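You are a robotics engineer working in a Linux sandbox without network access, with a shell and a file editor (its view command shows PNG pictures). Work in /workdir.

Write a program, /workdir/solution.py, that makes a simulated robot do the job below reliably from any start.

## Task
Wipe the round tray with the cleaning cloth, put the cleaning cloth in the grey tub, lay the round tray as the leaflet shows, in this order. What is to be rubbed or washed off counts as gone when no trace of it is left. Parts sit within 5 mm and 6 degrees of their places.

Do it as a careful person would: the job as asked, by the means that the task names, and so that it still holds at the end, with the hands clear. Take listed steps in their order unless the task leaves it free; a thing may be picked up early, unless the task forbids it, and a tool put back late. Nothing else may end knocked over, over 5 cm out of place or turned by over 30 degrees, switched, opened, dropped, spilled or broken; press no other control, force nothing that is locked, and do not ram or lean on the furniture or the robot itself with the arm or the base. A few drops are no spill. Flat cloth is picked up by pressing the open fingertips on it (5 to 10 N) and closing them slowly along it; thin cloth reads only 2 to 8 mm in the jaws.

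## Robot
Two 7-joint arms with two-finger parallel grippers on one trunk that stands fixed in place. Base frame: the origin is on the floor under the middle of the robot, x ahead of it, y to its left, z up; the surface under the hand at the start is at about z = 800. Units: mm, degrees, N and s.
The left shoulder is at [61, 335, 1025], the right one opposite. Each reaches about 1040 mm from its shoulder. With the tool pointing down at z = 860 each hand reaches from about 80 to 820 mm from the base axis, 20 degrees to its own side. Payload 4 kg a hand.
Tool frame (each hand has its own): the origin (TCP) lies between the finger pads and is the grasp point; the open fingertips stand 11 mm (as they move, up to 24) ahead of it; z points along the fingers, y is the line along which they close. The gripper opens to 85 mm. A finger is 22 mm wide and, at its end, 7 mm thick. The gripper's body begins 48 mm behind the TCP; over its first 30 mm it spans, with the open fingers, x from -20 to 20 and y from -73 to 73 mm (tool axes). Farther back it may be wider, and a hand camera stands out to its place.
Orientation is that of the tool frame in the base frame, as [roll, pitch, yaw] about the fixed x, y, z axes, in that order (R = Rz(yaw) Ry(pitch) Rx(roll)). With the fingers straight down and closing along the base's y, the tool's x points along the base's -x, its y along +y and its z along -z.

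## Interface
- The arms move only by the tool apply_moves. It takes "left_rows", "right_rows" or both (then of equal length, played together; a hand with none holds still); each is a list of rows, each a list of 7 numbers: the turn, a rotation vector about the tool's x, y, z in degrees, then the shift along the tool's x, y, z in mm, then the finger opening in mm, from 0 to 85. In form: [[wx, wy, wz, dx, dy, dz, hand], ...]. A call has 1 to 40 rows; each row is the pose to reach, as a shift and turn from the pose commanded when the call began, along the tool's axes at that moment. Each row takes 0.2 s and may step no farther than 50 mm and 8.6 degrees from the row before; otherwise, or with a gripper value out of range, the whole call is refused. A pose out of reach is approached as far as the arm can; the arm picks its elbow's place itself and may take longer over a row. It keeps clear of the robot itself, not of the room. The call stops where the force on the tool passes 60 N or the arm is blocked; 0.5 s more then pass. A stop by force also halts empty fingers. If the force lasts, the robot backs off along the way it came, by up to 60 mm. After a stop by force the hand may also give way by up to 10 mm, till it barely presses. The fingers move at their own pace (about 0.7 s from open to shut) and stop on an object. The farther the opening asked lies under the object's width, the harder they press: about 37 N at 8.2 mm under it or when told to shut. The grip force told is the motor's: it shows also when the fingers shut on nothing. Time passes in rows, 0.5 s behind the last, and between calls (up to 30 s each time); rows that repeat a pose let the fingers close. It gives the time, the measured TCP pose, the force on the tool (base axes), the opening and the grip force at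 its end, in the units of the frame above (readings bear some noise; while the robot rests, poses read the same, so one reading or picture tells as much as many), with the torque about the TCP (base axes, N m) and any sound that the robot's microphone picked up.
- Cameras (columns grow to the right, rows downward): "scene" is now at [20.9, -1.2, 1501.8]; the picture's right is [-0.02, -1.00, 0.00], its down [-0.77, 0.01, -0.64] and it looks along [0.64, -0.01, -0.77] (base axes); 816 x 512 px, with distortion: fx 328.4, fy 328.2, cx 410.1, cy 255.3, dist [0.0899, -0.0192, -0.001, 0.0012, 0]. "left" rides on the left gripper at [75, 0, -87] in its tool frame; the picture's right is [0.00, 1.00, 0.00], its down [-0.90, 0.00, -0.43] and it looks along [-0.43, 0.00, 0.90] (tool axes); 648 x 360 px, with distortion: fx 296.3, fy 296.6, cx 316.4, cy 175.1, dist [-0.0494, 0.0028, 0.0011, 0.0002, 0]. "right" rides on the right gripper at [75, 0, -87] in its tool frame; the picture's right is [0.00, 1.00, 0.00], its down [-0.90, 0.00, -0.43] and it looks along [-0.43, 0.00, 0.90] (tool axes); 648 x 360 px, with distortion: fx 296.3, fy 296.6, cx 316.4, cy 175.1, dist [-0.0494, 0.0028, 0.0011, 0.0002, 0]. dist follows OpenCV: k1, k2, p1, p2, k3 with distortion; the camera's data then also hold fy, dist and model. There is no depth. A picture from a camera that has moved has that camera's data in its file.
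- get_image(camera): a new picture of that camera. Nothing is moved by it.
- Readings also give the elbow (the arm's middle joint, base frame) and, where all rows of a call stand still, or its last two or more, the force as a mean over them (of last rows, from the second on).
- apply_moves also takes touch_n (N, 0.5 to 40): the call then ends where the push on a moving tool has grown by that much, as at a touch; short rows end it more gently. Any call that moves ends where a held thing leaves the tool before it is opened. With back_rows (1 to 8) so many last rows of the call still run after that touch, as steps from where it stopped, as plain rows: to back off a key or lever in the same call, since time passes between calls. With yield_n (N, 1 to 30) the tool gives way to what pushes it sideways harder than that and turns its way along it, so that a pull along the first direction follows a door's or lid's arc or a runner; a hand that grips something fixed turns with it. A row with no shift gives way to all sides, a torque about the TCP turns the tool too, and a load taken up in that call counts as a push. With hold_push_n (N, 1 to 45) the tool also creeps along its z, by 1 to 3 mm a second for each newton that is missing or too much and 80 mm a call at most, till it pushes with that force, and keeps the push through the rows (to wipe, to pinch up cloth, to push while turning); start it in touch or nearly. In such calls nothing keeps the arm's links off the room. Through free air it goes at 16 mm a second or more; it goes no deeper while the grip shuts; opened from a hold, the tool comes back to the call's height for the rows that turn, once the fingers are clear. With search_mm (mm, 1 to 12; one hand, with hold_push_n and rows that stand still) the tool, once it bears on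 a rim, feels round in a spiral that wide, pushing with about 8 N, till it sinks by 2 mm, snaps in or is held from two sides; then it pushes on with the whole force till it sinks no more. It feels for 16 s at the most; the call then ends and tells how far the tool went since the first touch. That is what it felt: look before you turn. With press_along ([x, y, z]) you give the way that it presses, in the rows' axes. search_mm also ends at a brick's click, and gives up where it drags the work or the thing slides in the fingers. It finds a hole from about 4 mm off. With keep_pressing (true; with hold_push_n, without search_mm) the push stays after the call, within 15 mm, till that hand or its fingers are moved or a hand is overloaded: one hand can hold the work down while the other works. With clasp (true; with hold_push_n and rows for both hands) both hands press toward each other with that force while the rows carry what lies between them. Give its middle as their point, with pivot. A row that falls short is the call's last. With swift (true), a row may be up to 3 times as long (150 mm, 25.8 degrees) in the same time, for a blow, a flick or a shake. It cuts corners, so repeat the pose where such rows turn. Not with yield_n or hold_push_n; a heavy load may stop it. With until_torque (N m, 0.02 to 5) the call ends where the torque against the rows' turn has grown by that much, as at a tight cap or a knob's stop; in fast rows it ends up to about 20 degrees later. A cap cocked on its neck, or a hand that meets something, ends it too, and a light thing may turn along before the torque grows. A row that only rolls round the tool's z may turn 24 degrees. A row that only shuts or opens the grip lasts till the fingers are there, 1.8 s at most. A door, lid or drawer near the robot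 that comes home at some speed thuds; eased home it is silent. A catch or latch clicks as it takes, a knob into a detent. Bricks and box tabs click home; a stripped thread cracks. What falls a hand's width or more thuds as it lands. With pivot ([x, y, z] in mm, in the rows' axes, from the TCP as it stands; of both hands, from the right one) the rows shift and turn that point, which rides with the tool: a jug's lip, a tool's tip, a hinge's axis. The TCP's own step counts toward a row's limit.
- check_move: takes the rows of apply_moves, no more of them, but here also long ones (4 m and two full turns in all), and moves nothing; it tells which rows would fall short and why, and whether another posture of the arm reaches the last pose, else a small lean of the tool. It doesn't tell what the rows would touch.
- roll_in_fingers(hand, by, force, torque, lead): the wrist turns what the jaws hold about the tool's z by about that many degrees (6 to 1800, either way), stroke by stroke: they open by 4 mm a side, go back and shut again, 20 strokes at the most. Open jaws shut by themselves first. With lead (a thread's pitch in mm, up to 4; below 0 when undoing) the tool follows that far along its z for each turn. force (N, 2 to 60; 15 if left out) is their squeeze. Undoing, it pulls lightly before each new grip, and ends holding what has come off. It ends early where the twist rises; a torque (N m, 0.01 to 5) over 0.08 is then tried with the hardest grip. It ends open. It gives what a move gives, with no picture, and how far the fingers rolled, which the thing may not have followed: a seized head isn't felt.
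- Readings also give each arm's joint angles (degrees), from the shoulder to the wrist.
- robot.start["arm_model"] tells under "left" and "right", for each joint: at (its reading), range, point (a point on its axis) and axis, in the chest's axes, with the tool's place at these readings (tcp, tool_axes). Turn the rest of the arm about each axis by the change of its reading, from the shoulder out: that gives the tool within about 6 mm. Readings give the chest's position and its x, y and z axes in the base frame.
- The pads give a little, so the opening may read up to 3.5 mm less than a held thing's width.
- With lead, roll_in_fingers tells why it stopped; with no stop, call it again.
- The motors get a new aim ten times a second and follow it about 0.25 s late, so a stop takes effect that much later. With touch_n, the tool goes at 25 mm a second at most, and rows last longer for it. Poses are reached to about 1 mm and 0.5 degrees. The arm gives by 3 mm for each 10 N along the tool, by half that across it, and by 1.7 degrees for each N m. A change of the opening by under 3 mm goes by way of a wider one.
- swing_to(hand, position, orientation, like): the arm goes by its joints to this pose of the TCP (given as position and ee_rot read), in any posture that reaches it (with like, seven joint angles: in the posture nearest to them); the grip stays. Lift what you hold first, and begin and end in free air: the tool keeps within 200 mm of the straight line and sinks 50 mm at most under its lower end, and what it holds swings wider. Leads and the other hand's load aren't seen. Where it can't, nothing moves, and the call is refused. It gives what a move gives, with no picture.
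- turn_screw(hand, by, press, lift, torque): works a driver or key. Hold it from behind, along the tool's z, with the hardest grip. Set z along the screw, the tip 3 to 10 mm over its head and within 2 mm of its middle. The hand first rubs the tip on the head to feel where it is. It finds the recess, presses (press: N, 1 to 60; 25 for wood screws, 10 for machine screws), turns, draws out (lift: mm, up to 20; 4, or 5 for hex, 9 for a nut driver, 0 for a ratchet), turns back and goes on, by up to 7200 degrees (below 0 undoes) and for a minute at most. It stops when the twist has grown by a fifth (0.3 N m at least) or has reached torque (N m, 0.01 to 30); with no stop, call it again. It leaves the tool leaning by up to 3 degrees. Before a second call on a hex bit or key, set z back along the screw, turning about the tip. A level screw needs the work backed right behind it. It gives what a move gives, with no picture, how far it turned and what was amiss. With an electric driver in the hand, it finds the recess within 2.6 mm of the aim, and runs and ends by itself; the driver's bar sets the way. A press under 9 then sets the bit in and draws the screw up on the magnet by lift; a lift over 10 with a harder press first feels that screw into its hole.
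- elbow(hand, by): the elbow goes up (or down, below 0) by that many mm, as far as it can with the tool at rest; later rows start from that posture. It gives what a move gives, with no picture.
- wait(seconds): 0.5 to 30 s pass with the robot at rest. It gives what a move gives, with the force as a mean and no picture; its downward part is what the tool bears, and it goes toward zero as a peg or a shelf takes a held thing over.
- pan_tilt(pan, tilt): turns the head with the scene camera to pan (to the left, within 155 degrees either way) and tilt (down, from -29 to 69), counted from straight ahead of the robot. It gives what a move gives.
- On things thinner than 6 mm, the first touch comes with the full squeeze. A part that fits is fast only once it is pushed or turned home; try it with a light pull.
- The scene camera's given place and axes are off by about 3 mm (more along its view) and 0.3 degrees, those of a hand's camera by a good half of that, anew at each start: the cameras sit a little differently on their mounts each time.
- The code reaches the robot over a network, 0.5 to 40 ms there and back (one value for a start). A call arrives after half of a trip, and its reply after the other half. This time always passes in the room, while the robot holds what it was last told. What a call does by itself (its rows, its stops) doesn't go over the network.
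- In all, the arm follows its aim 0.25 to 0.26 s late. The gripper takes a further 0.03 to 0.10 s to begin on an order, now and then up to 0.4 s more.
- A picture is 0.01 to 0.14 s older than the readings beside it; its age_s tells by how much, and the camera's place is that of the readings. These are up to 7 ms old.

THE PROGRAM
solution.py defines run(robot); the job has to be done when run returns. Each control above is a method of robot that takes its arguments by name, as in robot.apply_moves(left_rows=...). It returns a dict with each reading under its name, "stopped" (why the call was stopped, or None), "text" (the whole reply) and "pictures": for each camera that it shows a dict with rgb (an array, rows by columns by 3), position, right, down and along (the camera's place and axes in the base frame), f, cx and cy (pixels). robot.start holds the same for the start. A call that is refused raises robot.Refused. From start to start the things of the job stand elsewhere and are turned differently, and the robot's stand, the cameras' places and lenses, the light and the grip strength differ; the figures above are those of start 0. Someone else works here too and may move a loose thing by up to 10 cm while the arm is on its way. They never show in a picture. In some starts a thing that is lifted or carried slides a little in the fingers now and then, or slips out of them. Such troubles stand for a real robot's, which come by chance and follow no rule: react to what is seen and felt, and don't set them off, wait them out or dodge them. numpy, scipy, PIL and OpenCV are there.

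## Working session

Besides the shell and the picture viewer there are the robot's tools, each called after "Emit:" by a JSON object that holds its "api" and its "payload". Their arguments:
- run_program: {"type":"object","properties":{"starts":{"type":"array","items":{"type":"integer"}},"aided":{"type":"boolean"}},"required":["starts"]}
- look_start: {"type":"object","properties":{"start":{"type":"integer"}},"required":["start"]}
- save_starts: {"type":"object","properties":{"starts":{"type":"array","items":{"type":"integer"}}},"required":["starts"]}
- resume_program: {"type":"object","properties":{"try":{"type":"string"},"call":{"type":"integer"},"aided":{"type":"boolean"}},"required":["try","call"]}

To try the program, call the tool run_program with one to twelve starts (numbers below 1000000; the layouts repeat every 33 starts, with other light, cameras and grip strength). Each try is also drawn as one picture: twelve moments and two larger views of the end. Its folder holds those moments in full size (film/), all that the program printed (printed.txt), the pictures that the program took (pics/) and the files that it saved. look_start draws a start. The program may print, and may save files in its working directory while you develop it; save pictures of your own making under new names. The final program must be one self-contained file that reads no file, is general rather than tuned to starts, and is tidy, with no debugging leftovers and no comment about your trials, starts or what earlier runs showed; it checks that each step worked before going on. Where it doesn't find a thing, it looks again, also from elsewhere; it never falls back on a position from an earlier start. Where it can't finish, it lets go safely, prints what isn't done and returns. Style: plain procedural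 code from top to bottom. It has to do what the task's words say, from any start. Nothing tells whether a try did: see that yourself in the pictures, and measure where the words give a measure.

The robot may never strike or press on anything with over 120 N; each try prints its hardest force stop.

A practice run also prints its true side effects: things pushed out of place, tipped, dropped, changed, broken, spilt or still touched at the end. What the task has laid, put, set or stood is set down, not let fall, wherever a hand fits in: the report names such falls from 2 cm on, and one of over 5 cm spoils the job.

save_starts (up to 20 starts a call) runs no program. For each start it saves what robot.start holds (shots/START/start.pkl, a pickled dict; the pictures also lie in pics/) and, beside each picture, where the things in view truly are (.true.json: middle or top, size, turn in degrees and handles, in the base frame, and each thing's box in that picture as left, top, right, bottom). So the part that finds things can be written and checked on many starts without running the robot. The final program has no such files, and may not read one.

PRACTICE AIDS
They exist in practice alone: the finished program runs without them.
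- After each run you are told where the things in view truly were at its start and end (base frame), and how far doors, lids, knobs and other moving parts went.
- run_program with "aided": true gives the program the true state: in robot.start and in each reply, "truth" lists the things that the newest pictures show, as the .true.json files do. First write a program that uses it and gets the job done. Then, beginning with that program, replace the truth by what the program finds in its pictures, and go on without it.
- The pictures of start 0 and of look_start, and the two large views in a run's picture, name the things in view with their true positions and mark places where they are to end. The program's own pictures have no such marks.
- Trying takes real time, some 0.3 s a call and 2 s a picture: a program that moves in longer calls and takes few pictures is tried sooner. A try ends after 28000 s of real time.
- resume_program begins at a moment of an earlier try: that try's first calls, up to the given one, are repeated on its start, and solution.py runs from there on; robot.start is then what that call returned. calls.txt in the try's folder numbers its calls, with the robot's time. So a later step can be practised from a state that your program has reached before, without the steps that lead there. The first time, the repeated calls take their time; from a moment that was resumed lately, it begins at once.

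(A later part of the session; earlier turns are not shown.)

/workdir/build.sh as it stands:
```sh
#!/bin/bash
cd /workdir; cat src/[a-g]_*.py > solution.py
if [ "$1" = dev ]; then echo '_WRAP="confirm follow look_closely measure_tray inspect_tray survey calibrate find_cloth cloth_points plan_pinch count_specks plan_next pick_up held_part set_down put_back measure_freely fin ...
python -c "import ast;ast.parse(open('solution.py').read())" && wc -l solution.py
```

```bash
cd /workdir && cat src/c_move.py src/d_plan.py
```

```text
# ---------------------------------------------------------------- moving
# A pose is (x, y, z, heading, tilt): the heading is the side the camera is on, the tilt swings the fingers to it.

def tool_axes(pose):
    return Rotation.from_euler("xyz", pose[..., [4, 4, 3]] * [0, -1, 1] + [180, 0, 0], degrees=True).as_matrix()


def at_height(pose, z):
    return np.r_[pose[:2], z, pose[3:]]


def raised(pose, by):
    return at_height(pose, pose[2] + by)


def bearing(hand, point):
    return np.degrees(np.arctan2(point[..., 1] - SHOULDER[hand][1], point[..., 0] - SHOULDER[hand][0]))


def in_reach(hand, pose, nearest=280):
    stretch = np.linalg.norm(pose[..., :3] - 309.5 * tool_axes(pose)[..., 2] - SHOULDER[hand], axis=-1)
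    return (nearest < stretch) & (stretch < 712) & (np.abs(pose[..., 3] - bearing(hand, pose)) < 120)


def note(job, reply):
    for hand in SHOULDER:
        if hand + "_position" in reply:
            arm = job[hand]
            axes = Rotation.from_euler("xyz", reply[hand + "_ee_rot"], degrees=True).as_matrix()
            heading = arm["pose"][3] + wrap(np.degrees(np.arctan2(axes[0, 1], -axes[1, 1])) - arm["pose"][3])
            arm.update(at=np.array(reply[hand + "_position"], float), axes=axes, width=reply[hand + "_width"])
            arm["pose"] = np.r_[arm["at"], heading, np.degrees(np.arcsin(axes[2, 0]))]
    return reply.get("stopped")


def move(job, hand, stops, step=45.0, rest=0, **options):
    """Go through the stops along straight lines; gives the reason if the arm was stopped."""
    arm = job[hand]
    poses = [arm["pose"]]
    for stop in stops:
        way = stop - poses[-1]
        count = int(max(np.linalg.norm(way[:3]) / step, np.linalg.norm(way[3:]) / 7.5)) + 1
        poses += list(poses[-1] + np.outer(np.arange(1, count + 1) / count, way))
    poses = poses[1:] + poses[-1:] * rest
    for batch in np.array_split(poses, (len(poses) + 23) // 24):
        rows = np.c_[Rotation.from_matrix(arm["axes"].T @ tool_axes(batch)).as_rotvec(degrees=True),
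                     (batch[:, :3] - arm["at"]) @ arm["axes"]]
        lead = int(max(np.linalg.norm(rows[0, :3]) / 8.5, np.linalg.norm(rows[0, 3:]) / 49)) + 1
        rows = [[*row, arm["opening"]] for row in np.r_[np.outer(np.arange(1, lead) / lead, rows[0]), rows].tolist()]
        arm["pose"][3] = batch[len(batch) // 2][3]
        stopped = note(job, job["robot"].apply_moves(**{hand + "_rows": rows}, **options))
        if stopped:
            return stopped
        if np.linalg.norm(arm["pose"] - batch[-1]) > 20 and "hold_push_n" not in options:
            return "the arm fell short"
    return None


def settle(job, hand, pose):
    """Take out what error is left after a move."""
    for _ in range(2):
        error = job[hand]["pose"] - pose
        if np.abs(error[:3]).max() < 1.1 and np.abs(error[3:]).max() < 0.7 or move(job, hand, [pose], touch_n=6):
            return


def set_opening(job, hand, *openings, **options):
    rows = [[0.0] * 6 + [float(opening)] for opening in np.clip(openings, 0, 85)]
    job[hand]["opening"] = rows[-1][6]
    return note(job, job["robot"].apply_moves(**{hand + "_rows": rows}, **options))


def let_go(job, hand, opening):
    job[hand]["load"] = None
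    set_opening(job, hand, *np.linspace(job[hand]["width"], opening, 3)[1:], opening)
    move(job, hand, [raised(job[hand]["pose"], 40)], step=15)


def set_out(job, hand, pose, opening):
    """Lift an empty hand over the top of everything on the counter, with the other one out of its way."""
    arm, other = job[hand], "left" if hand == "right" else "right"
    if pose is not PARK[hand] and np.linalg.norm(job[other]["at"] - PARK[other][:3]) > 150:
        park(job, other)
    if arm["at"][2] < TRAVEL - 15:
        move(job, hand, [at_height(arm["pose"], TRAVEL)])
    arm["opening"] = float(opening)


def swing(job, hand, pose):
    """Take an empty hand to a high pose by the joints, which also brings the arm into its plain posture."""
    arm, side, ahead = job[hand], 1 if hand == "right" else -1, float(bearing(hand, pose))
    set_out(job, hand, pose, 85)
    move(job, hand, [np.r_[0.7 * arm["at"][:2] + 0.3 * pose[:2], max(arm["at"][2], 1040), arm["pose"][3:]]])
    try:
        reply = job["robot"].swing_to(
            hand=hand, position=pose[:3].tolist(), like=[side * ahead, 25, 0, 80, 0, 70, side * (float(pose[3]) - ahead)],
            orientation=Rotation.from_matrix(tool_axes(pose)).as_euler("xyz", degrees=True).tolist())
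        arm["pose"][3] = pose[3]
        note(job, reply)
    except job["robot"].Refused:
        move(job, hand, [pose])


def travel(job, hand, pose, opening=85.0):
    """Take an empty hand to a pose from above; false if it does not get there."""
    above = at_height(pose, max(pose[2], TRAVEL))
    for _ in range(2):
        set_out(job, hand, pose, opening)
        if not move(job, hand, [above], rest=1) and np.linalg.norm(job[hand]["pose"] - above) < 8:
            return pose[2] >= TRAVEL or not move(job, hand, [pose], touch_n=4)
        swing(job, hand, PARK[hand])
    return False


def park(job, hand):
    if np.linalg.norm(job[hand]["pose"] - PARK[hand]) > 10:
        swing(job, hand, PARK[hand])


def snap(job, camera):
    picture = job["robot"].get_image(camera=camera)["pictures"][camera]
    if camera == "scene":
        return make_view(picture, shift=job["scene shift"])
    arm = job[camera]
    return make_view(picture, arm, arm["axes"] @ arm["camera shift"])


def viewpoint(hand, point, distance, turn=0.0):
    """A pose from which the hand's camera looks down on a point, with the wrist well off the shoulder if it can be."""
    stances = (20, 20), (10, 0), (0, -30), (30, 50), (40, 100), (0, -90), (50, 150)
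    for nearest, (tilt, back) in product((370, 280), stances):
        pose = np.r_[point[:2], point[2] + distance, bearing(hand, point) + turn, tilt]
        pose[:3] -= tool_axes(pose) @ CAMERA + about_z(pose[3]) @ [back, 0, 0]
        pose[2] = max(pose[2], TRAVEL)
        if in_reach(hand, pose, nearest):
            return pose
    return None


def look_at(job, hand, point, distance=235.0, turn=0.0):
    for other_way in (0, 45, -45):
        pose = viewpoint(hand, point, distance, turn + other_way)
        if pose is not None and travel(job, hand, pose):
            return snap(job, hand)
    raise RuntimeError(f"the {hand} hand cannot look at {np.round(point)}")


# ---------------------------------------------------------------- planning

def hand_points(opening):
    """Points on the outside of the hand, in the tool frame."""
    cuts = finger_sections(opening)
    cuts = np.concatenate([np.linspace(a, b, n) for a, b, n in zip(cuts, cuts[1:], (2, 5, 2, 5))])
    points = [(sx * x, side * y, z) for x, y0, y1, z in cuts for y in np.linspace(y0, y1, 3)
              for sx in (-1, -0.33, 0.33, 1) for side in (-1, 1)]
    for x0, x1, y, z in ((-20, 20, 22, -48), (-55, -20, 15, -82), (62, 97, 14, -84), (-38, 38, 38, -100)):
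        points += [(x, side * y, z) for x in np.linspace(x0, x1, 4) for side in (-1, 0, 1)]
    return np.array(points)


def gaps_to(item, points):
    """How far points are beside a thing, and how far over it; trays and the tub are hollow."""
    out = beside(item, points)
    over = points[..., 2] - item["foot"][2] - SHAPE[item["kind"]][3]
    if item["kind"] == "tray":
        over = over - np.minimum(out + 5, 0)
    if item["kind"] in FLOOR:
        out = np.maximum(out, -out - {"tray": 30, "steel": 5, "tub": 12}[item["kind"]])
    return out, over


def clearance(things, points):
    return min([30.0] + [np.maximum(*gaps_to(item, points)).min() for item in things])


def others(job, part, place):
    """What stands in the way at a place: all but the part itself and what it rests on there."""
    return [job[kind] for kind in FLOOR] + [
        other for other in job["parts"] if other is not part and other is not support(job, place)]


def grip_pose(item, grip, heading, tilt):
    """The hand's pose for a grip; the tilt counts from the thing's own upright."""
    offset, _, width, contact, tips = grip
    upright, slant = axes_of(item)[:, 2], np.radians(tilt)
    pose = np.r_[item["foot"] + contact * upright, heading,
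                 tilt - np.degrees(np.arctan2(upright @ about_z(heading)[:, 0], upright[2]))]
    reach = (contact - tips - 11 * abs(np.sin(slant))) / np.cos(slant) - fingertip(width)
    pose[:3] += tool_axes(pose) @ [0, offset, reach]
    return pose


def rate_poses(job, hand, part, place, grip, heading, tilt):
    """Merit, clearance, pose and opening for the hand that holds the part at a place."""
    pose = grip_pose(place, grip, heading, tilt)
    top = max(TRAVEL, pose[2] - place["foot"][2] + COUNTER + 115)
    if not (in_reach(hand, pose) and in_reach(hand, at_height(pose, top))):
        return []
    axes, near = tool_axes(pose), [item for item in others(job, part, place) if beside(item, pose[:3]) < 130]
    failures = sum(np.linalg.norm((pose - failed) * [1, 1, 1, 0.4, 1]) < 12 for failed in job["failed grips"])
    cost = ((heading - bearing(hand, pose)) / 80) ** 2 + 4 * failures + 40 * abs(axes[:, 1] @ axes_of(place)[:, 2])
    clear, rated = 30.0, []
    for gap in (3, 5.5, 9):
        opening = min(85.0, grip[2] + 2 * gap)
        clear = min(clear, clearance(near, pose[:3] + hand_points(opening) @ axes.T))
        if clear > 1:
            merit = min(clear, 7) + 2 * min(clear, 3) + 0.4 * min(clear, gap) + 0.03 * clear - cost
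            rated.append((merit, clear, pose, opening))
    return rated


def best_pose(job, hand, part, place, grip, side, tilt, turns=(0,)):
    """The best rated way to have the part in this grip at a place, or None."""
    rated = []
    for turn in turns:
        turned, ahead = dict(place, yaw=place["yaw"] + turn), bearing(hand, place["foot"])
        for heading in range(0, 360, 12) if side is None else [turned["yaw"] + grip[1] + side]:
            rated += rate_poses(job, hand, part, turned, grip, ahead + wrap(heading - ahead), tilt)
    return max(rated, key=lambda rating: rating[0], default=None)


def plan_transfer(job, hand, part, goal):
    """The best way for one hand to take a part to a goal, or None."""
    best, kind = None, part["kind"]
    if clearance(others(job, part, goal), underside(goal)) < 1:
        return None
    for grip in GRIPS[kind]:
        pinch = grip[2] < 10
        for side, tilt in product([None] if is_round(kind) else [90, -90], (0, 6) if pinch else (0, 8, 15, 22, 30)):
            take = best_pose(job, hand, part, part, grip, side, tilt)
            put = take and best_pose(job, hand, part, goal, grip, side, tilt, (0, 180) if kind == "dish" else (0,))
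            if put:
                merit = take[0] + put[0] - tilt / 10 - 10 * pinch
                if best is None or merit > best["merit"]:
                    best = {"merit": merit, "clear": min(take[1], put[1]), "hand": hand, "part": part, "goal": goal,
                            "grip": grip, "take": take[2], "wide": take[3], "put": put[2], "loose": put[3]}
    return best


def in_basin(job, points, margin):
    """The basin is an oval to the left of the round tray."""
    return np.linalg.norm((points - job["tray"]["foot"] - [60, 400, 0])[..., :2] / np.add([200, 245], margin), axis=-1) < 1


def overlap(plan):
    """How far the fingers reach down over the part, and so how far it can slide without leaving them."""
    return SHAPE[plan["part"]["kind"]][3] - plan["grip"][4]


def plan_route(job, plan, start, end, extra):
    """Stops from one pose to over another that keep the held part low, round tall things and off the basin."""
    part, take, steel = plan["part"], plan["take"], job["steel"]["foot"]
    margin = max(14, overlap(plan) + 4) + extra
    corners = np.array([start[:2], end[:2], steel[:2] - 60, steel[:2] + [150, 130]])
    spots = plan_grid((corners.min(axis=0) + corners.max(axis=0)) / 2, np.ptp(corners, axis=0) / 2 + 12, 12)
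    spots = np.r_[[start[:2], end[:2]], spots.reshape(-1, 3)[:, :2]]
    gone, left = (np.linalg.norm(spots - pose[:2], axis=1) + 0.1 for pose in (start, end))
    poses = start + np.outer(gone / (gone + left), end - start)
    poses[:, :3] = np.c_[spots, np.zeros(len(spots))]
    held = (underside(part) - take[:3]) @ tool_axes(take)
    points = poses[:, None, :3] + np.r_[held, hand_points(plan["grip"][2])] @ tool_axes(poses).transpose(0, 2, 1)
    hang, wide = -points[..., 2].min(axis=1), np.minimum(14 + extra, 0.8 + 0.3 * np.minimum(gone, left))
    poses[:, 2] = COUNTER + FLOOR["tray"] + margin + hang
    risk = 1.0 + 50 * in_basin(job, poses[:, :3], 35) + 20 * (beside(job["tub"], poses[:, :3]) < 10)
    for item in [job[kind] for kind in FLOOR] + [other for other in job["parts"] if other is not part]:
        near = beside(item, poses[:, :3]) < 150
        out, over = gaps_to(item, points[near])
        poses[near, 2] = np.maximum(poses[near, 2], np.where(out < wide[near, None], margin - over, 0).max(axis=1))
        risk[near] += 3 * (out[:, :len(held)].min(axis=1) < 0)
    risk += ((poses[:, 2] - hang - COUNTER - margin + 14) / 25) ** 2 + 1000 * ~in_reach(plan["hand"], poses)
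    a, b = cKDTree(spots).query_pairs(28, output_type="ndarray").T
    costs = (np.linalg.norm(spots[a] - spots[b], axis=1) + 2) * np.maximum(risk[a], risk[b])
    onward = csgraph.dijkstra(csr_matrix((costs, (a, b)), shape=(len(spots),) * 2), False, 1, True)[1]
    chain = [0]
    while chain[-1] != 1:
        chain.append(onward[chain[-1]])
    stops = poses[chain]
    way = np.r_[0, np.cumsum(np.linalg.norm(np.diff(stops[:, :2], axis=0), axis=1))]
    stops[:, 2] = (stops[:, 2] - np.maximum(np.abs(way - way[:, None]) - 28, 0)).max(axis=1)
    return [*stops, at_height(end, max(end[2], stops[-1, 2]))]


def free_places(job, part):
    """The roomiest spots on the steel tray for setting a part down in between."""
    steel, size = job["steel"], SHAPE[part["kind"]][0]
    spots = plan_grid((0, 0), np.array(SHAPE["steel"][:2]) - size - 20, 8).reshape(-1, 3)
    spots = steel["foot"] + spots @ about_z(steel["yaw"]).T + FLOOR["steel"] * UP
    room = np.min([beside(item, spots) for item in job["parts"]] + [8 - 2 * beside(steel, spots) - size], axis=0) - size
    worth = np.minimum(room, 45) - np.linalg.norm(spots - SHOULDER["right"], axis=1) / 40
    places = []
    while len(places) < 5 and room[worth.argmax()] > 10 and worth.max() > -100:
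        places.append(spots[worth.argmax()])
        worth[np.linalg.norm(spots - places[-1], axis=1) < 45] = -100
    yaws = [0] if is_round(part["kind"]) else LEAFLET_YAW + np.array([0, 45, -45, 90, -90])
    return [thing(part["kind"], spot, yaw) for spot in places for yaw in yaws]


def plan_relay(job, part, goal):
    """The best way to set a part down where the right hand can take it on to its goal."""
    best = None
    for place in free_places(job, part):
        kept = dict(part)
        part.update(place)
        onward = plan_transfer(job, "right", part, goal)
        part.update(kept)
        for hand in ("right", "left") if onward else ():
            plan = plan_transfer(job, hand, part, place)
            if plan:
                plan.update(merit=plan["merit"] + onward["merit"], clear=min(plan["clear"], onward["clear"]))
                best = plan if best is None or plan["merit"] > best["merit"] else best
        if best and best["clear"] > 6:
            break
    return best


def plan_aside(job, part):
    """A way to get a part out of the way, or None."""
    for place in free_places(job, part):
        plan = plan_transfer(job, "right", part, place) or plan_transfer(job, "left", part, place)
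        if plan:
            return plan
    return None


def plan_next(job, goals, spare):
    """Choose the next transfer: straight to a goal if it can be, else a relay, else clear a neighbour away."""
    pairs = [(part, goal) for goal in goals for part in spare if part["kind"] == goal["kind"]]
    pairs.sort(key=lambda pair: apart(*pair) if apart(*pair) < 30 else 30)
    for part in [part for part in spare if part["upset"]] + [on_top(job, part) for part, _ in pairs]:
        plan = part and plan_aside(job, part)
        if plan:
            return plan
    best = None
    for relay in (False, True):
        for part, goal in pairs:
            plan = plan_relay(job, part, goal) if relay else plan_transfer(job, "right", part, goal)
            if plan and (best is None or plan["clear"] > best["clear"]):
                best = plan
                if best["clear"] > 4:
                    return best
        if best and best["clear"] > 2:
            return best
    for part, goal in pairs:
        for other in sorted(spare, key=lambda item: beside(item, part["foot"])):
            if other is not part and min(beside(other, part["foot"]), beside(other, goal["foot"])) < 80:
                plan = plan_aside(job, other)
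                if plan:
                    return plan
    return best
```

```bash
cd /workdir && cat src/e_find.py src/f_wipe.py
```

```text
# ---------------------------------------------------------------- finding things

def support(job, item):
    """The part that a thing rests on at its place, or None."""
    return next((part for part in job["parts"] if part["kind"] == RESTS_ON.get(item["kind"]) and apart(part, item) < 12), None)


def on_top(job, part):
    """The part that rests on this one, or None."""
    return next((other for other in job["parts"] if support(job, other) is part), None)


def on_tray(job, item):
    return beside(job["tray"], item["foot"]) < 0


def level(job, item):
    """The height at which a part's foot rests at its place."""
    if support(job, item) is not None:
        return support(job, item)["foot"][2] + SEAT[item["kind"]]
    return COUNTER + max([FLOOR[kind] for kind in FLOOR if beside(job[kind], item["foot"]) < 0], default=0)


def in_view(view, item):
    """The share of a thing's top edge that the picture can show."""
    u, v = project(view, item["foot"] + outline(item["kind"])[0] @ about_z(item["yaw"]).T + SHAPE[item["kind"]][3] * UP)
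    return map_coordinates(view["free"], [v, u], order=1).mean()


def confirm(job, part, view):
    """Fit a known part anew in a close view; gives how well it shows there, or 0 if it is gone."""
    if part["upset"]:
        score = refine(part, [view], (1, 1, 1, 1, 1, 1))["score"]
        return score if score > FAINT else 0
    rough = search(part["kind"], [view], part["foot"], (12, 12), part["foot"][2])[0]
    if rough["score"] < CLEAR:
        return rough["score"] if rough["score"] > FAINT and apart(rough, part) < 6 else 0
    fine = refine(rough, [view], (1.5, 1.5, 2, 0, 0, 2))
    part.update(foot=along_ray(fine, view, level(job, fine)), yaw=part["yaw"] + askew(fine, part))
    return rough["score"]


def all_there(job, view):
    """Whether the parts off the round tray still stand where they were, as far as the view looks down on them."""
    rays = [(part, part["foot"] - view["position"]) for part in job["parts"] if not on_tray(job, part)]
    seen = [part for part, ray in rays if np.hypot(*ray[:2]) < -ray[2] and in_view(view, part) > 0.6]
    return job["just surveyed"] or all(confirm(job, dict(part), view) for part in seen)


def follow(item, view):
    """A tray or the tub as the view shows it, at its old place or near it; None if it does not show."""
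    guesses = [item] + search(item["kind"], [view], item["foot"], (110, 110), COUNTER, 3)
    fine = best_of(refine(guess, [view], (5, 5, 0, 0, 0, 1.5)) for guess in guesses)
    return fine if fine["score"] > 0.45 else None


def may_lean(job, part):
    """Whether a part overlaps a rim or another part, or may sit cocked on what carries it."""
    base = support(job, part)
    if base is not None:
        return part["kind"] == "lid" or apart(part, base) > 4
    return clearance(others(job, part, part), underside(part)) < -0.5


def measure_freely(job, hand, part, view):
    """Fit a part's height and lean too, in views from three sides; false if it does not show."""
    spots = [part["foot"] + about_z(bearing(hand, part["foot"])) @ [-45, side, 0] for side in (-65, 65)]
    views = [view] + [look_at(job, hand, spot) for spot in spots if viewpoint(hand, spot, 235) is not None]
    heights = level(job, part) + np.arange(0, 20 if support(job, part) else 60, 8)
    guesses = [search(part["kind"], views, along_ray(part, view, z), (15, 15), z)[0] for z in heights]
    best = fit_freely(sorted(guesses, key=lambda guess: -guess["score"])[:3], views)
    if best["score"] < 0.44 or best["foot"][2] < COUNTER - 6:
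        return False
    if np.linalg.norm(best["lean"]) > 6 or abs(best["foot"][2] - level(job, best)) > 6:
        best["upset"] = True
    else:
        best = thing(best["kind"], np.r_[best["foot"][:2], level(job, best)], best["yaw"])
    part.update(best, yaw=part["yaw"] + askew(best, part))
    return True


def look_closely(job, hand, part):
    """Look down on a part and fit it anew; gives the view, or None if the part is gone."""
    view = look_at(job, hand, part["foot"])
    shown = not part["upset"] and confirm(job, part, view) >= CLEAR
    if shown and not may_lean(job, part) or measure_freely(job, hand, part, view) or shown:
        return view
    job["parts"] = [other for other in job["parts"] if other is not part]
    job["ruled out"].append(part)
    return None


def in_line(view, item, other):
    """Whether a view shows a thing's top just where it shows the top or the foot of another."""
    ray = top_of(item) - view["position"]
    misses = np.cross(ray / np.linalg.norm(ray), np.array([top_of(other), other["foot"]]) - view["position"])
    return np.linalg.norm(misses, axis=1).min() < 14


def find_again(job, hand, part, spot):
    """Look for a part round the spot where the hand let go of it or lost it; false if it is not there."""
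    view = look_at(job, hand, spot, 290)
    known = [other for other in job["parts"] if other is not part and other["kind"] != RESTS_ON.get(part["kind"])]
    heights = COUNTER + np.array([4, 22, 57 if part["kind"] == "lid" else 38])
    found = [item for z in heights for item in search(part["kind"], [view], spot, (100, 100), z, 4)]
    found = [item for item in found if not any(in_line(view, item, other) for other in known)]
    fits = [fit_freely([item], [view]) for item in sorted(found, key=lambda item: -item["score"])[:4]]
    if fits:
        part.update(best_of(fits), upset=True)
    return look_closely(job, hand, part) is not None


def read_print(soap, view):
    """Set the soap's yaw so that its print reads upright: the upper line of it is the bolder one."""
    grid = soap["foot"] + plan_grid((0, 0), (23, 14), 0.5) @ about_z(soap["yaw"]).T
    flat = from_above(view, mix(view, DARK), grid, SHAPE["soap"][3])
    ink = (flat - cv2.morphologyEx(flat, cv2.MORPH_OPEN, np.ones((15, 15), np.uint8))).mean(axis=0)
    if ink[8:28].sum() > ink[29:49].sum():
        soap["yaw"] += 180


def look_at_tray(job):
    return look_at(job, "right", job["tray"]["foot"], 335)


def find_tray(job):
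    """Find the round tray from the head, then closely from the right hand."""
    for pan in (None, -15, 15, 0):
        park(job, "right")
        if pan is not None:
            note(job, job["robot"].pan_tilt(pan=pan, tilt=48))
        for rough in search("tray", [snap(job, "scene")], (650, 0), (300, 550), COUNTER, 2):
            if rough["score"] > 0.5 and viewpoint("right", rough["foot"], 335) is not None:
                job["tray"] = follow(rough, look_at(job, "right", rough["foot"], 335))
                if job["tray"]:
                    if apart(job["tray"], rough) < 15:
                        job["scene shift"] = job["scene shift"] + job["tray"]["foot"] - rough["foot"]
                    return
    raise RuntimeError("the round tray was not found")


def measure_tray(job):
    """Fit the round tray in three close views; what is on it has moved with it."""
    laid, before = [part for part in job["parts"] if on_tray(job, part)], job["tray"]
    job["tray"] = follow(before, look_at_tray(job))
    if job["tray"] is None:
        find_tray(job)
    views = [look_at(job, "right", job["tray"]["foot"] + [x, y, 0], 245) for x, y in ((-50, -50), (40, 0), (-50, 45))]
    job["tray"] = refine(job["tray"], views, (2, 2, 0, 0, 0, 0))
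    if apart(job["tray"], before) > 3:
        for part in laid:
            part["foot"] = part["foot"] + job["tray"]["foot"] - before["foot"]


def inspect_tray(job, view):
    """See that the round tray and the parts on it are where they were; false if a part is gone."""
    seen = follow(job["tray"], view)
    if seen is None or apart(seen, job["tray"]) > 4.5:
        measure_tray(job)
        view = look_at_tray(job)
    count = len(job["parts"])
    for part in [part for part in job["parts"] if on_tray(job, part) and on_top(job, part) is None]:
        seen = dict(part)
        if in_view(view, part) > 0.7 and (not confirm(job, seen, view) or max(apart(seen, part), abs(askew(seen, part))) > 3):
            look_closely(job, "right", part)
    return len(job["parts"]) == count


def find_parts(job, views, least):
    """Add the parts that the views show to those known on the round tray; gives the kinds still missing."""
    middle, wanted = job["tray"]["foot"], list(PARTS)
    job["parts"] = [part for part in job["parts"] if on_tray(job, part) or part["upset"]]
    for part in job["parts"]:
        wanted.remove(part["kind"])
    for kind in dict.fromkeys(wanted):
        found = search(kind, views, middle + [-150, 270, 0], (310, 500), COUNTER + 2, 12)
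        for base in job["parts"]:
            if base["kind"] == RESTS_ON.get(kind) and on_top(job, base) is None:
                found += search(kind, views, base["foot"], (8, 8), base["foot"][2] + SEAT[kind])
        for rough in sorted(found, key=lambda item: -item["score"]):
            taken = any(apart(part, rough) < 42 and part is not support(job, rough) for part in job["parts"])
            mistaken = any(apart(item, rough) < 10 and item["kind"] == kind for item in job["ruled out"])
            astray = rough["foot"][0] > middle[0] - 50 and beside(job["tray"], rough["foot"]) > 60
            if kind in wanted and not (taken or mistaken or astray) and rough["score"] > least * (0.66 if kind == "beaker" else 1):
                rough["foot"][2] = level(job, rough)
                job["parts"].append(dict(rough, tries=0))
                wanted.remove(kind)
    return wanted


def overview(job, hand, shift=(0, 0)):
    """A view from high over the counter's front."""
    x, y, _ = job["tray"]["foot"]
    swing(job, hand, np.array([x - 370 + shift[0], 540 if hand == "left" else y + 200 + shift[1], 1094, 0, 18]))
    return snap(job, hand)


def survey(job):
    """Find the steel tray, the tub and all parts not yet laid, with all three cameras."""
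    middle = job["tray"]["foot"]
    for shift, least in (((0, 0), 0.48), ((-40, -90), 0.44), ((40, 70), 0.38)):
        park(job, "left")
        park(job, "right")
        views = [snap(job, "scene"), overview(job, "left", shift), overview(job, "right", shift)]
        if job["parts"]:
            views.append(look_at_tray(job))
        for kind in ("steel", "tub"):
            rough = search(kind, views, middle + [-280, 170, 0], (150, 400), COUNTER)[0]
            if rough["score"] > FAINT:
                job[kind] = refine(rough, views[2:3], (3, 3, 0, 0, 0, 1.5))
        missing = [kind for kind in ("steel", "tub") if job[kind] is None] or find_parts(job, views, least)
        job["just surveyed"] = True
        if not missing:
            return
    job["ruled out"] = []
    if job["steel"] is None or job["tub"] is None:
        raise RuntimeError("the grey tub or the steel tray was not found")


def calibrate(job, hand):
    """See one round part from three sides to learn how the hand's camera sits on its mount."""
    turns = (-80, 0, 80)
    for part in sorted(job["parts"], key=lambda item: abs(np.linalg.norm(item["foot"] - SHOULDER[hand]) - 520)):
        if is_round(part["kind"]) and all(viewpoint(hand, part["foot"], 235, turn) is not None for turn in turns):
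            rows, seen = [], []
            for turn in turns:
                view = look_at(job, hand, part["foot"], turn=turn)
                rough = search(part["kind"], [view], part["foot"], (15, 15), part["foot"][2])[0]
                if rough["score"] < CLEAR:
                    break
                seen += list(refine(rough, [view], (1.5, 1.5, 4, 0, 0, 0))["foot"] - part["foot"])
                rows += list(np.c_[np.eye(3)[:, :2], -job[hand]["axes"]])
            else:
                answer = np.linalg.lstsq(np.array(rows), np.array(seen), rcond=None)[0]
                if np.abs(np.array(rows) @ answer - seen).max() < 2.5 and np.abs(answer[2:]).max() < 9:
                    job[hand]["camera shift"] = answer[2:]
                    return


# ---------------------------------------------------------------- wiping

def cloth_points(job, view, z):
    """Where the cloth shows on the level plane at height z: brighter than the round tray, or pinker than the rest."""
    grid, eye = plan_grid(job["tray"]["foot"] + [-130, 50, 0], (290, 240), 2), view["position"]
    colour = cv2.GaussianBlur(from_above(view, view["log"], grid, z), (0, 0), 0.8)
    free = from_above(view, view["free"], grid, z) > 0.9
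    for part in job["parts"]:
        if part["kind"] == "lid":
            free &= beside(part, eye + (grid - eye) * (eye[2] - part["foot"][2] - 10) / (eye[2] - z)) > 8
    rim = beside(job["tray"], eye + (grid - eye) * (eye[2] - COUNTER - SHAPE["tray"][3]) / (eye[2] - z))
    bright, pink = colour.max(axis=2), colour @ np.float32(PINK)
    pink = pink > np.median(pink[free & (rim > 5)]) + 0.085
    bright = bright > (np.percentile(bright[free & (rim < 0)], 35) + 0.45 if (free & (rim < 0)).any() else 0)
    cloth = free & np.where(rim < -8, bright, pink & (bright | (rim > 5)))
    cloth = cv2.morphologyEx(cloth.astype(np.uint8), cv2.MORPH_OPEN, np.ones((7, 7), np.uint8))
    count, labels = cv2.connectedComponents(cv2.dilate(cloth, np.ones((7, 7), np.uint8)))
    largest = np.bincount(labels[cloth > 0], minlength=count).argmax()
    return grid[(labels == largest) & (cloth > 0)]


def find_cloth(job):
    """The cloth's points, looked for on the round tray, at the tub and beside them."""
    for kind, shift in (("tray", (0, 0, 0)), ("tub", (30, 0, 0)), ("tray", (-170, 150, 0))):
        view = look_at(job, "right", job[kind]["foot"] + shift, 335)
        if not any(shift[1:]):
            job[kind] = follow(job[kind], view) or job[kind]
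        points = cloth_points(job, view, COUNTER + 15)
        if len(points) > 900:
            return points
    raise RuntimeError("the cloth was not found")


def plan_pinch(job, points):
    """A pose and opening near the cloth's middle at which the fingers meet nothing else."""
    middle, things = points.mean(axis=0), [job[kind] for kind in FLOOR] + job["parts"]
    spots = sorted(points[::23], key=lambda point: np.linalg.norm(point - middle))
    for spot, opening, heading in product([middle] + spots, (85, 55, 35), (0, 45, -45, 90, -90)):
        pose = np.r_[spot[:2], COUNTER + 8 + fingertip(opening), heading, 10]
        if in_reach("right", pose) and clearance(things, pose[:3] + hand_points(opening) @ tool_axes(pose).T) > 3:
            return pose, opening
    raise RuntimeError("the fingers cannot get at the cloth")


def holds_cloth(job):
    return job["right"]["opening"] == 0 and 1.5 < job["right"]["width"] < 45


def fetch_cloth(job):
    """Press the open fingertips on the cloth and close them slowly along it, unless it is in the hand already."""
    arm = job["right"]
    for _ in range(5):
        if holds_cloth(job):
            return
        if arm["opening"] == 0:
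            let_go(job, "right", 60)
        pose, opening = plan_pinch(job, find_cloth(job))
        if not travel(job, "right", raised(pose, 50), opening):
            continue
        move(job, "right", [raised(pose, -8)], touch_n=4)
        for _ in range(6):
            if not set_opening(job, "right", *np.arange(arm["width"] - 4.7, 0, -4.7), 0, 0, 0, 0, hold_push_n=8):
                break
        move(job, "right", [raised(arm["pose"], 30)], step=15, rest=1)
    if not holds_cloth(job):
        raise RuntimeError("the cloth could not be picked up")


def carry_cloth(job, pose):
    """Take the cloth to a pose, high enough for it to hang free on the way; false if it is lost."""
    arm = job["right"]
    over_tray = max(beside(job["tray"], arm["at"]), beside(job["tray"], pose[:3])) < 0
    height = max(pose[2], arm["at"][2], COUNTER + (60 if over_tray else 175 if arm["width"] > 9 else 260))
    for _ in range(3):
        stopped = move(job, "right", [at_height(arm["pose"], height), at_height(pose, height), pose], step=35, rest=2)
        if not stopped or not holds_cloth(job):
            return holds_cloth(job)
    raise RuntimeError(f"the cloth could not be carried ({stopped})")


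def rub(job, rings):
    """Rub the cloth round the tray's floor in rings; false if it leaves the fingers."""
    arm, middle = job["right"], job["tray"]["foot"][:2] - [3, 0]
    if carry_cloth(job, np.r_[middle + [rings[0], 0], COUNTER + 62, 0, 20]):
        move(job, "right", [at_height(arm["pose"], COUNTER + 26)], touch_n=3)
    for index, radius in enumerate(rings):
        if holds_cloth(job):
            angles = np.linspace(0, 2 * np.pi, max(9, int(radius * 0.23)) + 1) * (-1) ** index
            stops = [np.r_[middle + radius * np.array([np.cos(a), np.sin(a)]), arm["at"][2], 0, 20] for a in angles]
            move(job, "right", stops, step=30, hold_push_n=6, press_along=(-UP @ arm["axes"]).tolist())
    return holds_cloth(job)


def count_specks(job, view):
    """Count the small bright points on the tray's floor."""
    grid = plan_grid(job["tray"]["foot"], (128, 128), 0.7)
    flat, free = (from_above(view, image, grid, COUNTER + FLOOR["tray"]) for image in (mix(view, CONTRAST), view["free"]))
    floor = (free > 0.9) & (beside(job["tray"], grid) < -25)
    around = cv2.dilate(flat, cv2.circle(np.zeros((11, 11), np.uint8), (5, 5), 5, 1))
    specks = (flat - around > 0.06) & (around < np.median(flat[floor]) + 0.35) & floor
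    return cv2.connectedComponents(specks.astype(np.uint8))[0] - 1


def tray_is_clean(job):
    """Look at the tray past both sides of the cloth in the hand."""
    specks = 0
    for x, y in ((-10, 105), (-10, -105), (-90, -105), (-90, 105)):
        pose = np.r_[job["tray"]["foot"] + [x, y, 235], 0, 25]
        pose[:3] -= tool_axes(pose) @ CAMERA
        if not carry_cloth(job, pose):
            return False
        view = snap(job, "right")
        job["tray"] = follow(job["tray"], view) or job["tray"]
        specks += count_specks(job, view)
    return specks < 3


def wipe_tray(job):
    """Wipe until no speck shows; false if some still do."""
    for rings in ((25, 55, 80, 99, 92, 67, 40, 12), (10, 35, 62, 88, 102, 96, 75, 48)) * 3:
        fetch_cloth(job)
        if rub(job, rings) and tray_is_clean(job):
            return True
    return False


def lower_cloth(job):
    """Lay the cloth in the hand on the floor of the tub."""
    above = np.r_[job["tub"]["foot"][:2], COUNTER + 175, wrap(job["tub"]["yaw"] + 90, 180), 0]
    for _ in range(3):
        if not carry_cloth(job, at_height(above, max(above[2], job["right"]["at"][2]))):
            return
        job["tub"] = follow(job["tub"], snap(job, "right")) or job["tub"]
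        above[:2], above[3] = job["tub"]["foot"][:2], wrap(job["tub"]["yaw"] + 90, 180)
        if np.linalg.norm((job["right"]["at"] - above[:3])[:2]) < 10:
            break
    move(job, "right", [at_height(above, job["right"]["at"][2]), at_height(above, COUNTER + 85)], step=25)
    move(job, "right", [at_height(above, COUNTER + 26)], touch_n=3)
    let_go(job, "right", 60)


def cloth_to_tub(job):
    """Put the cloth in the tub, and again if any of it shows on or beyond the rim."""
    for _ in range(4):
        fetch_cloth(job)
        lower_cloth(job)
        if job["right"]["opening"] == 0:
            let_go(job, "right", 60)
        view = look_at(job, "right", job["tub"]["foot"], 280)
        job["tub"] = follow(job["tub"], view) or job["tub"]
        points = cloth_points(job, view, COUNTER + SHAPE["tub"][3])
        if len(points) > 600 and (beside(job["tub"], points) > -2).sum() < 10:
            return
    raise RuntimeError("the cloth does not lie inside the tub")
```

```bash
cd /workdir && cat src/g_lay.py src/z_dev.py; cat drop.py; cat summ.py errs.py
```

```text
# ---------------------------------------------------------------- laying

def holds(job, hand):
    return job[hand]["load"] is not None and job[hand]["width"] > job[hand]["opening"] + 1.5


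def check_around(job, hand, part):
    """Fit a part and its neighbours anew; false if it or another part is no longer where it was."""
    if hand == "right" and not on_tray(job, part) and not all_there(job, overview(job, hand)):
        return False
    view = look_closely(job, hand, part)
    if view is None:
        return False
    if part["kind"] == "soap" and not part["upset"]:
        read_print(part, view)
    job["steel"] = refine(job["steel"], [view], (1.5, 1.5, 0, 0, 0, 0.4))
    for item in job["parts"]:
        if item is not part and not on_tray(job, item) and in_view(view, item) > 0.7 and beside(item, part["foot"]) < 100:
            confirm(job, item, view)
    return all_there(job, view)


def pick_up(job, plan):
    """Grip the part of a plan; false if something has moved or the part is not in the fingers afterwards."""
    hand, part, grip = plan["hand"], plan["part"], plan["grip"]
    arm, free = job[hand], overlap(plan) + 8 + 8 * part["upset"]
    if not travel(job, hand, raised(plan["take"], free + 17), plan["wide"]):
        return False
    before, view = dict(part), snap(job, hand)
    if not (confirm(job, part, view) and all_there(job, view)) or max(apart(part, before), abs(askew(part, before))) > 5:
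        return False
    take = grip_pose(part, grip, plan["take"][3] + askew(part, before), plan["put"][4])
    if move(job, hand, [raised(take, free)], touch_n=4):
        return False
    settle(job, hand, raised(take, free))
    move(job, hand, [take], touch_n=4)
    if arm["at"][2] < take[2] + 3:
        settle(job, hand, take)
    elif arm["at"][2] > take[2] + 3 + 4 * part["upset"]:
        return False
    set_opening(job, hand, *[grip[2] - 12] * 3)
    if not max(grip[2] - 4.5, 1.5) < arm["width"] < grip[2] + 4:
        return False
    plan["take"], arm["load"] = arm["pose"].copy(), plan
    return True


def carry(job, plan, pose):
    """Take the held part to a pose or over it; false if it is lost or stopped on the way."""
    hand = plan["hand"]
    for extra in (0, 25, 80):
        if holds(job, hand) and not move(job, hand, plan_route(job, plan, job[hand]["pose"], pose, extra), step=32, rest=1):
            return holds(job, hand)
    return False


def held_part(job, plan, sag):
    """Where the part in the fingers is now, if it has sunk by sag; the camera shows whether it has slid sideways."""
    arm, part, take = job[plan["hand"]], plan["part"], plan["take"]
    foot = arm["at"] + arm["axes"] @ tool_axes(take).T @ (part["foot"] - take[:3]) - sag * UP
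    gripped, view = thing(part["kind"], foot, part["yaw"] + arm["pose"][3] - take[3]), snap(job, plan["hand"])
    rough = search(part["kind"], [view], foot, (18, 18), foot[2])[0]
    if rough["score"] < 0.45:
        return gripped
    seen = refine(rough, [view], (1.5, 1.5, 3, 0, 0, 2))
    shift = along_ray(seen, view, foot[2]) - foot
    return thing(part["kind"], foot + shift * (0.5 if np.linalg.norm(shift) < 2.5 else 1), gripped["yaw"] + askew(seen, gripped))


def set_down(job, plan):
    """Carry the held part to its goal and lower it till it bears; false if it is lost or finds no seat."""
    hand, part, goal = plan["hand"], plan["part"], plan["goal"]
    arm, sag, leeway = job[hand], 0.0, min(2.6 + 0.7 * len(job["failed grips"]), 5)
    move(job, hand, [raised(plan["take"], 12)], step=7)
    if not carry(job, plan, raised(plan["put"], 20)):
        return False
    for attempt in range(4):
        held = held_part(job, plan, sag)
        turn = askew(goal, held)
        put = np.r_[goal["foot"] + about_z(turn) @ (arm["at"] - held["foot"]), arm["pose"][3] + turn, arm["pose"][4]]
        settle(job, hand, at_height(put, max(put[2] + 12, arm["at"][2])))
        touched = move(job, hand, [raised(put, -9)], step=3, touch_n=3)
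        error = arm["at"] - put[:3]
        if not holds(job, hand):
            return False
        if touched and np.linalg.norm(error[:2]) < 1.8 + 0.4 * attempt and abs(error[2]) < leeway:
            part.update(goal, foot=goal["foot"] + error * [1, 1, 0], tries=part["tries"] + on_tray(job, goal))
            return True
        if support(job, goal) is None:
            sag = np.clip(sag + error[2], -10, overlap(plan) + 6)
        move(job, hand, [at_height(arm["pose"], max(put[2], arm["at"][2]) + 14)], rest=1)
    return False


def put_back(job, hand):
    """Set a part that is still in the fingers down where it was taken, or failing that under the hand."""
    plan = job[hand]["load"]
    if holds(job, hand):
        carry(job, plan, raised(plan["take"], 25))
    if holds(job, hand):
        move(job, hand, [at_height(job[hand]["pose"], plan["take"][2] - 12)], step=3, touch_n=3)


def transfer(job, plan):
    """Carry out one plan; false if things have to be looked for again."""
    hand, part = plan["hand"], plan["part"]
    if not job[hand]["camera shift"].any():
        calibrate(job, hand)
    if not check_around(job, hand, part):
        return False
    plan = plan_transfer(job, hand, part, plan["goal"])
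    if plan is None or part["upset"] and on_tray(job, plan["goal"]):
        return True
    gripped = pick_up(job, plan)
    laid = gripped and set_down(job, plan)
    if not laid:
        job["failed grips"].append(plan["take"])
        put_back(job, hand)
    spot = np.r_[job[hand]["at"][:2], COUNTER]
    let_go(job, hand, plan["loose" if laid else "wide"])
    job["just surveyed"] = False
    if not laid:
        found = find_again(job, hand, part, spot)
        return inspect_tray(job, look_at_tray(job)) and found and gripped
    view = look_closely(job, hand, part)
    return view is not None and (not on_tray(job, part) or inspect_tray(job, view))


def what_is_left(job):
    """The empty places of the leaflet's first unfinished stage, and the parts that are not in a place."""
    spare, first = list(job["parts"]), []
    for stage in LEAFLET:
        empty = []
        for kind, x, y in stage:
            goal = thing(kind, job["tray"]["foot"] + [x, y, 0], LEAFLET_YAW)
            if support(job, goal) is not None:
                goal["foot"] = 0.3 * goal["foot"] + 0.7 * support(job, goal)["foot"]
            goal["foot"][2] = level(job, goal)
            rest = [part for part in spare if part["kind"] != kind or part["upset"]
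                    or max(apart(part, goal), abs(askew(part, goal)) - 1) > min(2.6 + 0.5 * part["tries"], 4.6)]
            if len(rest) == len(spare):
                empty.append(goal)
            spare = rest
        first = first or empty
    return first, spare


def lay_tray(job):
    """Lay the parts stage by stage, until a last look shows them all in their places."""
    measure_tray(job)
    setbacks, job["just surveyed"] = 0, False
    for _ in range(45):
        goals, spare = what_is_left(job)
        if goals:
            plan = plan_next(job, goals, spare)
            try:
                fine = plan is not None and transfer(job, plan)
            except RuntimeError:
                fine = False
            setbacks += 3 * (plan is None)
        else:
            fine = inspect_tray(job, look_at_tray(job))
            if fine and not what_is_left(job)[0]:
                return
        if not fine:
            setbacks += 1
            if setbacks > 14:
                break
            survey(job)
    raise RuntimeError("not in place: " + ", ".join(goal["kind"] for goal in what_is_left(job)[0]))


# ---------------------------------------------------------------- the job

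def give_up(job):
    """Set down what the hands hold and take them clear."""
    for hand in SHOULDER:
        if holds(job, hand):
            put_back(job, hand)
        elif hand == "right" and holds_cloth(job):
            move(job, hand, [at_height(job[hand]["pose"], COUNTER + 26)], touch_n=3)
        let_go(job, hand, job[hand]["width"] + 15)
    for hand in SHOULDER:
        park(job, hand)


def run(robot):
    job = {"robot": robot, "scene shift": np.zeros(3), "tray": None, "steel": None, "tub": None,
           "parts": [], "ruled out": [], "failed grips": [], "just surveyed": False}
    for hand, heading in (("left", -180), ("right", 180)):
        job[hand] = {"pose": np.array([0.0, 0, 0, heading, 0]), "opening": 85.0, "camera shift": np.zeros(3), "load": None}
    note(job, robot.start)
    left = ["wipe the round tray", "put the cloth in the grey tub", "lay the round tray"]
    try:
        park(job, "left")
        find_tray(job)
        survey(job)
        calibrate(job, "right")
        if not wipe_tray(job):
            print("Not done: specks still show on the round tray.")
        left.pop(0)
        cloth_to_tub(job)
        left.pop(0)
        lay_tray(job)
        left.pop(0)
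        park(job, "right")
    except (RuntimeError, robot.Refused) as trouble:
        print(f"Not done: {'; '.join(left) or 'take the hands clear'} ({trouble}).")
        try:
            give_up(job)
        except (RuntimeError, robot.Refused) as trouble:
            print(f"The hands are not clear ({trouble}).")


# ================= development tail
import builtins, traceback, time as _t
_LOG = open("log.txt", "w")
np.set_printoptions(precision=1, suppress=True, linewidth=200)
_J = {}
def _s(x):
    if isinstance(x, dict) and "kind" in x:
        return f"<{x['kind']} {x['foot']} y{x['yaw']:.1f}" + (f" s{x['score']:.2f}" if 'score' in x else "") + (f" lean{x['lean'][:2]}" if x['lean'].any() else "") + " UPSET" * x["upset"] + ">"
    if isinstance(x, dict) and "take" in x:
        return f"<plan {x['hand']} {_s(x['part'])}->{x['goal']['foot']} w{x['grip'][2]} take{x['take']} put{x['put']} c{x['clear']:.1f} wide{x['wide']}>"
    if isinstance(x, dict): return "."
    if isinstance(x, float): return f"{x:.2f}"
    if isinstance(x, (list, tuple)): return "[" + " ".join(_s(i) for i in x[:3]) + "]"
    return str(x)
def _log(*a): builtins.print("%6.1f" % _J.get("t", 0), *a, file=_LOG, flush=True)
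def print(*a): _log("PRINT", *a); builtins.print(*a)
class _Proxy:
    def __init__(s, r): s.r = r; s.start = r.start; s.Refused = r.Refused; s.n = 0
    def __getattr__(s, name):
        def f(**k):
            if name == "apply_moves" and _J.get("drop"):
                for row in k.get("left_rows", k.get("right_rows"))[-2:]: row[6] = _J["drop"]
                _J["drop"] = None
            r = getattr(s.r, name)(**k); s.n += 1; _J["t"] = r.get("time_s", _J.get("t", 0))
            if name == "get_image": _log(f"  #{s.n} pic", k["camera"]); _J["truth"] = r.get("truth")
            elif name == "apply_moves":
                h = "left" if "left_rows" in k else "right"
                _log(f"  #{s.n} {h[0]} n{len(k[h + '_rows'])}", *[f"{a}={v}" for a, v in k.items() if "rows" not in a and a != "press_along"], np.array(r[h + "_position"]), "w", r[h + "_width"], "f", np.array(r[h + "_ft_force"]), "q", np.array(r[h + "_joint angles"]).round().astype(int), (r["stopped"] or "").replace("the force on the tool changed by as much as was asked", "TOUCH").split("; the comm")[0], *[f"{a}:{v}" for a, v in r.items() if "sound" in a or "heard" in a])
            else: _log(f"  #{s.n}", name, k.get("hand"), r.get(k.get("hand", "") + "_position"), r.get(k.get("hand", "") + "_joint angles"), r.get("stopped"))
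            return r
        return f
_K = {'coaster':'coaster','tooth beaker':'beaker','oblong soap dish':'dish','wrapped soap':'soap','cotton pad jar':'jar','jar lid':'lid','grey tub':'tub','steel service tray':'steel','round tray':'tray'}
def _tr(x):
    T = [t for t in _J.get("truth") or [] if x and _K.get(t["name"]) == x["kind"]]
    if not T: return ""
    t = min(T, key=lambda t: np.linalg.norm(np.array(t["centre"][:2]) - x["foot"][:2]))
    return f"{x['kind']} err {x['foot'] + axes_of(x) @ UP * SHAPE[x['kind']][3] / 2 - t['centre']} tilt {t.get('tilt')}" + ("" if is_round(x["kind"]) else f" dyaw {wrap(x['yaw'] - t['yaw']):.1f}")
def _wrap(name):
    g = globals()[name]
    def f(*a, **k):
        r = g(*a, **k)
        if name == "held_part":
            arm, pl = a[0][a[1]["hand"]], a[1]; tn = arm["pose"][3] - pl["take"][3]
            ex = thing(r["kind"], arm["at"] + about_z(tn) @ (pl["part"]["foot"] - pl["take"][:3]), pl["part"]["yaw"] + tn)
            _J["held"] = r["foot"] - arm["at"]; _J["goal"] = pl["goal"]["foot"]
            _log("  EXP", _s(ex), _tr(ex), "FIT", _tr(r), "SLID", r["foot"] - ex["foot"], round(askew(r, ex), 1))
        if name in ("find_again", "survey"): _log("  TRUTH", *[f"{_K[t['name']]}{t['centre']}t{t['tilt']}" for t in _J.get("truth") or [] if t["name"] in _K and (t.get("tilt") or name == "find_again" and _K[t["name"]] == a[2]["kind"])])
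        if name == "measure_freely": _log("  LEAN", _s(a[2]), _tr(a[2]), r)
        if name == "set_down" and "held" in _J: _log("  SEAT", a[1]["part"]["kind"], a[0][a[1]["hand"]]["at"] + _J.pop("held") - _J["goal"], r)
        if name == "follow" and r: _log("  CONF", _tr(r))
        if name == "measure_tray": _log("  MEAS", _s(a[0]["tray"]), _tr(a[0]["tray"]))
        if name in ("cloth_points", "find_cloth"): _log(name, len(r), r.mean(0) if len(r) else "", "tub", beside(a[0]["tub"], r).max() if len(r) else ""); return r
        if name == "look_closely": _log(name, _s(a[2]), "=>", r is not None); return r
        if name == "confirm" and r: _log("  CONF", _tr(a[1]))
        _log(name, *[_s(x) for x in a if not (isinstance(x, dict) and "robot" in x)], "=>", _s(r))
        if name == "calibrate": _log("  shift", a[0][a[1]]["camera shift"])
        if name == "survey": _log("  SURVEY", *[_s(p) for p in a[0]["parts"] + [a[0]["steel"], a[0]["tub"]]])
        return r
    globals()[name] = f
for _n in _WRAP.split():
    if _n in globals(): _wrap(_n)
_run = run
def run(robot):
    try: _run(_Proxy(robot))
    except Exception: _log(traceback.format_exc()); builtins.print("CRASH")

_carry = carry
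_R = np.random.default_rng(int(_t.time() * 1000) % 100000)
def wipe_tray(job): return True
def carry(job, plan, pose):
    hand, kind = plan["hand"], plan["part"]["kind"]
    if _J.get(kind, 0) >= PARTS.count(kind) or not holds(job, hand): return _carry(job, plan, pose)
    _J[kind] = _J.get(kind, 0) + 1
    stops = plan_route(job, plan, job[hand]["pose"], pose, 14)
    k = min(int(_R.integers(2, len(stops) + 3)), len(stops))
    if k > 10 and move(job, hand, stops[:k - 8], step=32): return holds(job, hand)
    _J["drop"] = min(85, job[hand]["width"] + 10)
    move(job, hand, stops[k - 8 if k > 10 else 0:k], step=32)
    _log("DROP", kind, k, len(stops), job[hand]["at"])
    job[hand]["load"] = None
    return False
import sys,re,glob
for d in sys.argv[1:]:
  for f in sorted(glob.glob(f'runs/{d}*/log.txt')):
    L=open(f).read().splitlines()
    print('==',f,L[-1][:7])
    n=0
    for l in L:
        m=re.search(r'#(\d+)',l)
        if m:n=m.group(1)
        s=l[7:].strip()
        if s.startswith('PRINT') or 'Traceback' in l or 'Error' in l: print('  ',l[:6],'#',n,s[:200])
        elif re.match(r'(look_closely|inspect_tray|pick_up|set_down) ',s) and s.endswith('False'): print('  ',l[:6],'#',n,s[:110],'False')
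        elif s.startswith('survey'): print('  ',l[:6],'#',n,'survey')
        elif s.startswith('shift'): print('  ',l[:6],s)
        elif s.startswith('#') and re.search(r'\] [a-zA-Z]',s.split(' q ')[-1]) and 'TOUCH' not in s and 'touch_n' not in s: print('  ',l[:6],s[:60],'...',s.split('] ')[-1][:120])
import sys,re,glob,numpy as np,collections
np.set_printoptions(precision=1,suppress=True)
D=collections.defaultdict(list)
vec=lambda s:np.array(s.split(),float)
for d in sys.argv[1:]:
  for f in sorted(glob.glob(f'runs/{d}*/log.txt')):
    T=[]
    for l in open(f):
        m=re.search(r'EXP .*> (\w+) err \[([^\]]*)\].*FIT \w+ err \[([^\]]*)\]',l)
        if m: D['EXP',m[1]].append(vec(m[2]));D['FIT',m[1]].append(vec(m[3]))
        m=re.search(r'CONF (\w+) err \[([^\]]*)\]',l)
        if m:
            D['CONF',m[1]].append(vec(m[2]))
            if m[1]=='tray':T.append(vec(m[2])[:2])
    print(f,*T)
for k in sorted(D):
    a=np.array(D[k]);print(k,len(a),'mean',a.mean(0),'sd',a.std(0),'max',np.abs(a).max(0))
```

```bash
cd /workdir && sed -i 's/pose, 14)/pose, 0)/' drop.py && ./build.sh dev && cp -r src src_v4
```

```text
1333 solution.py
```

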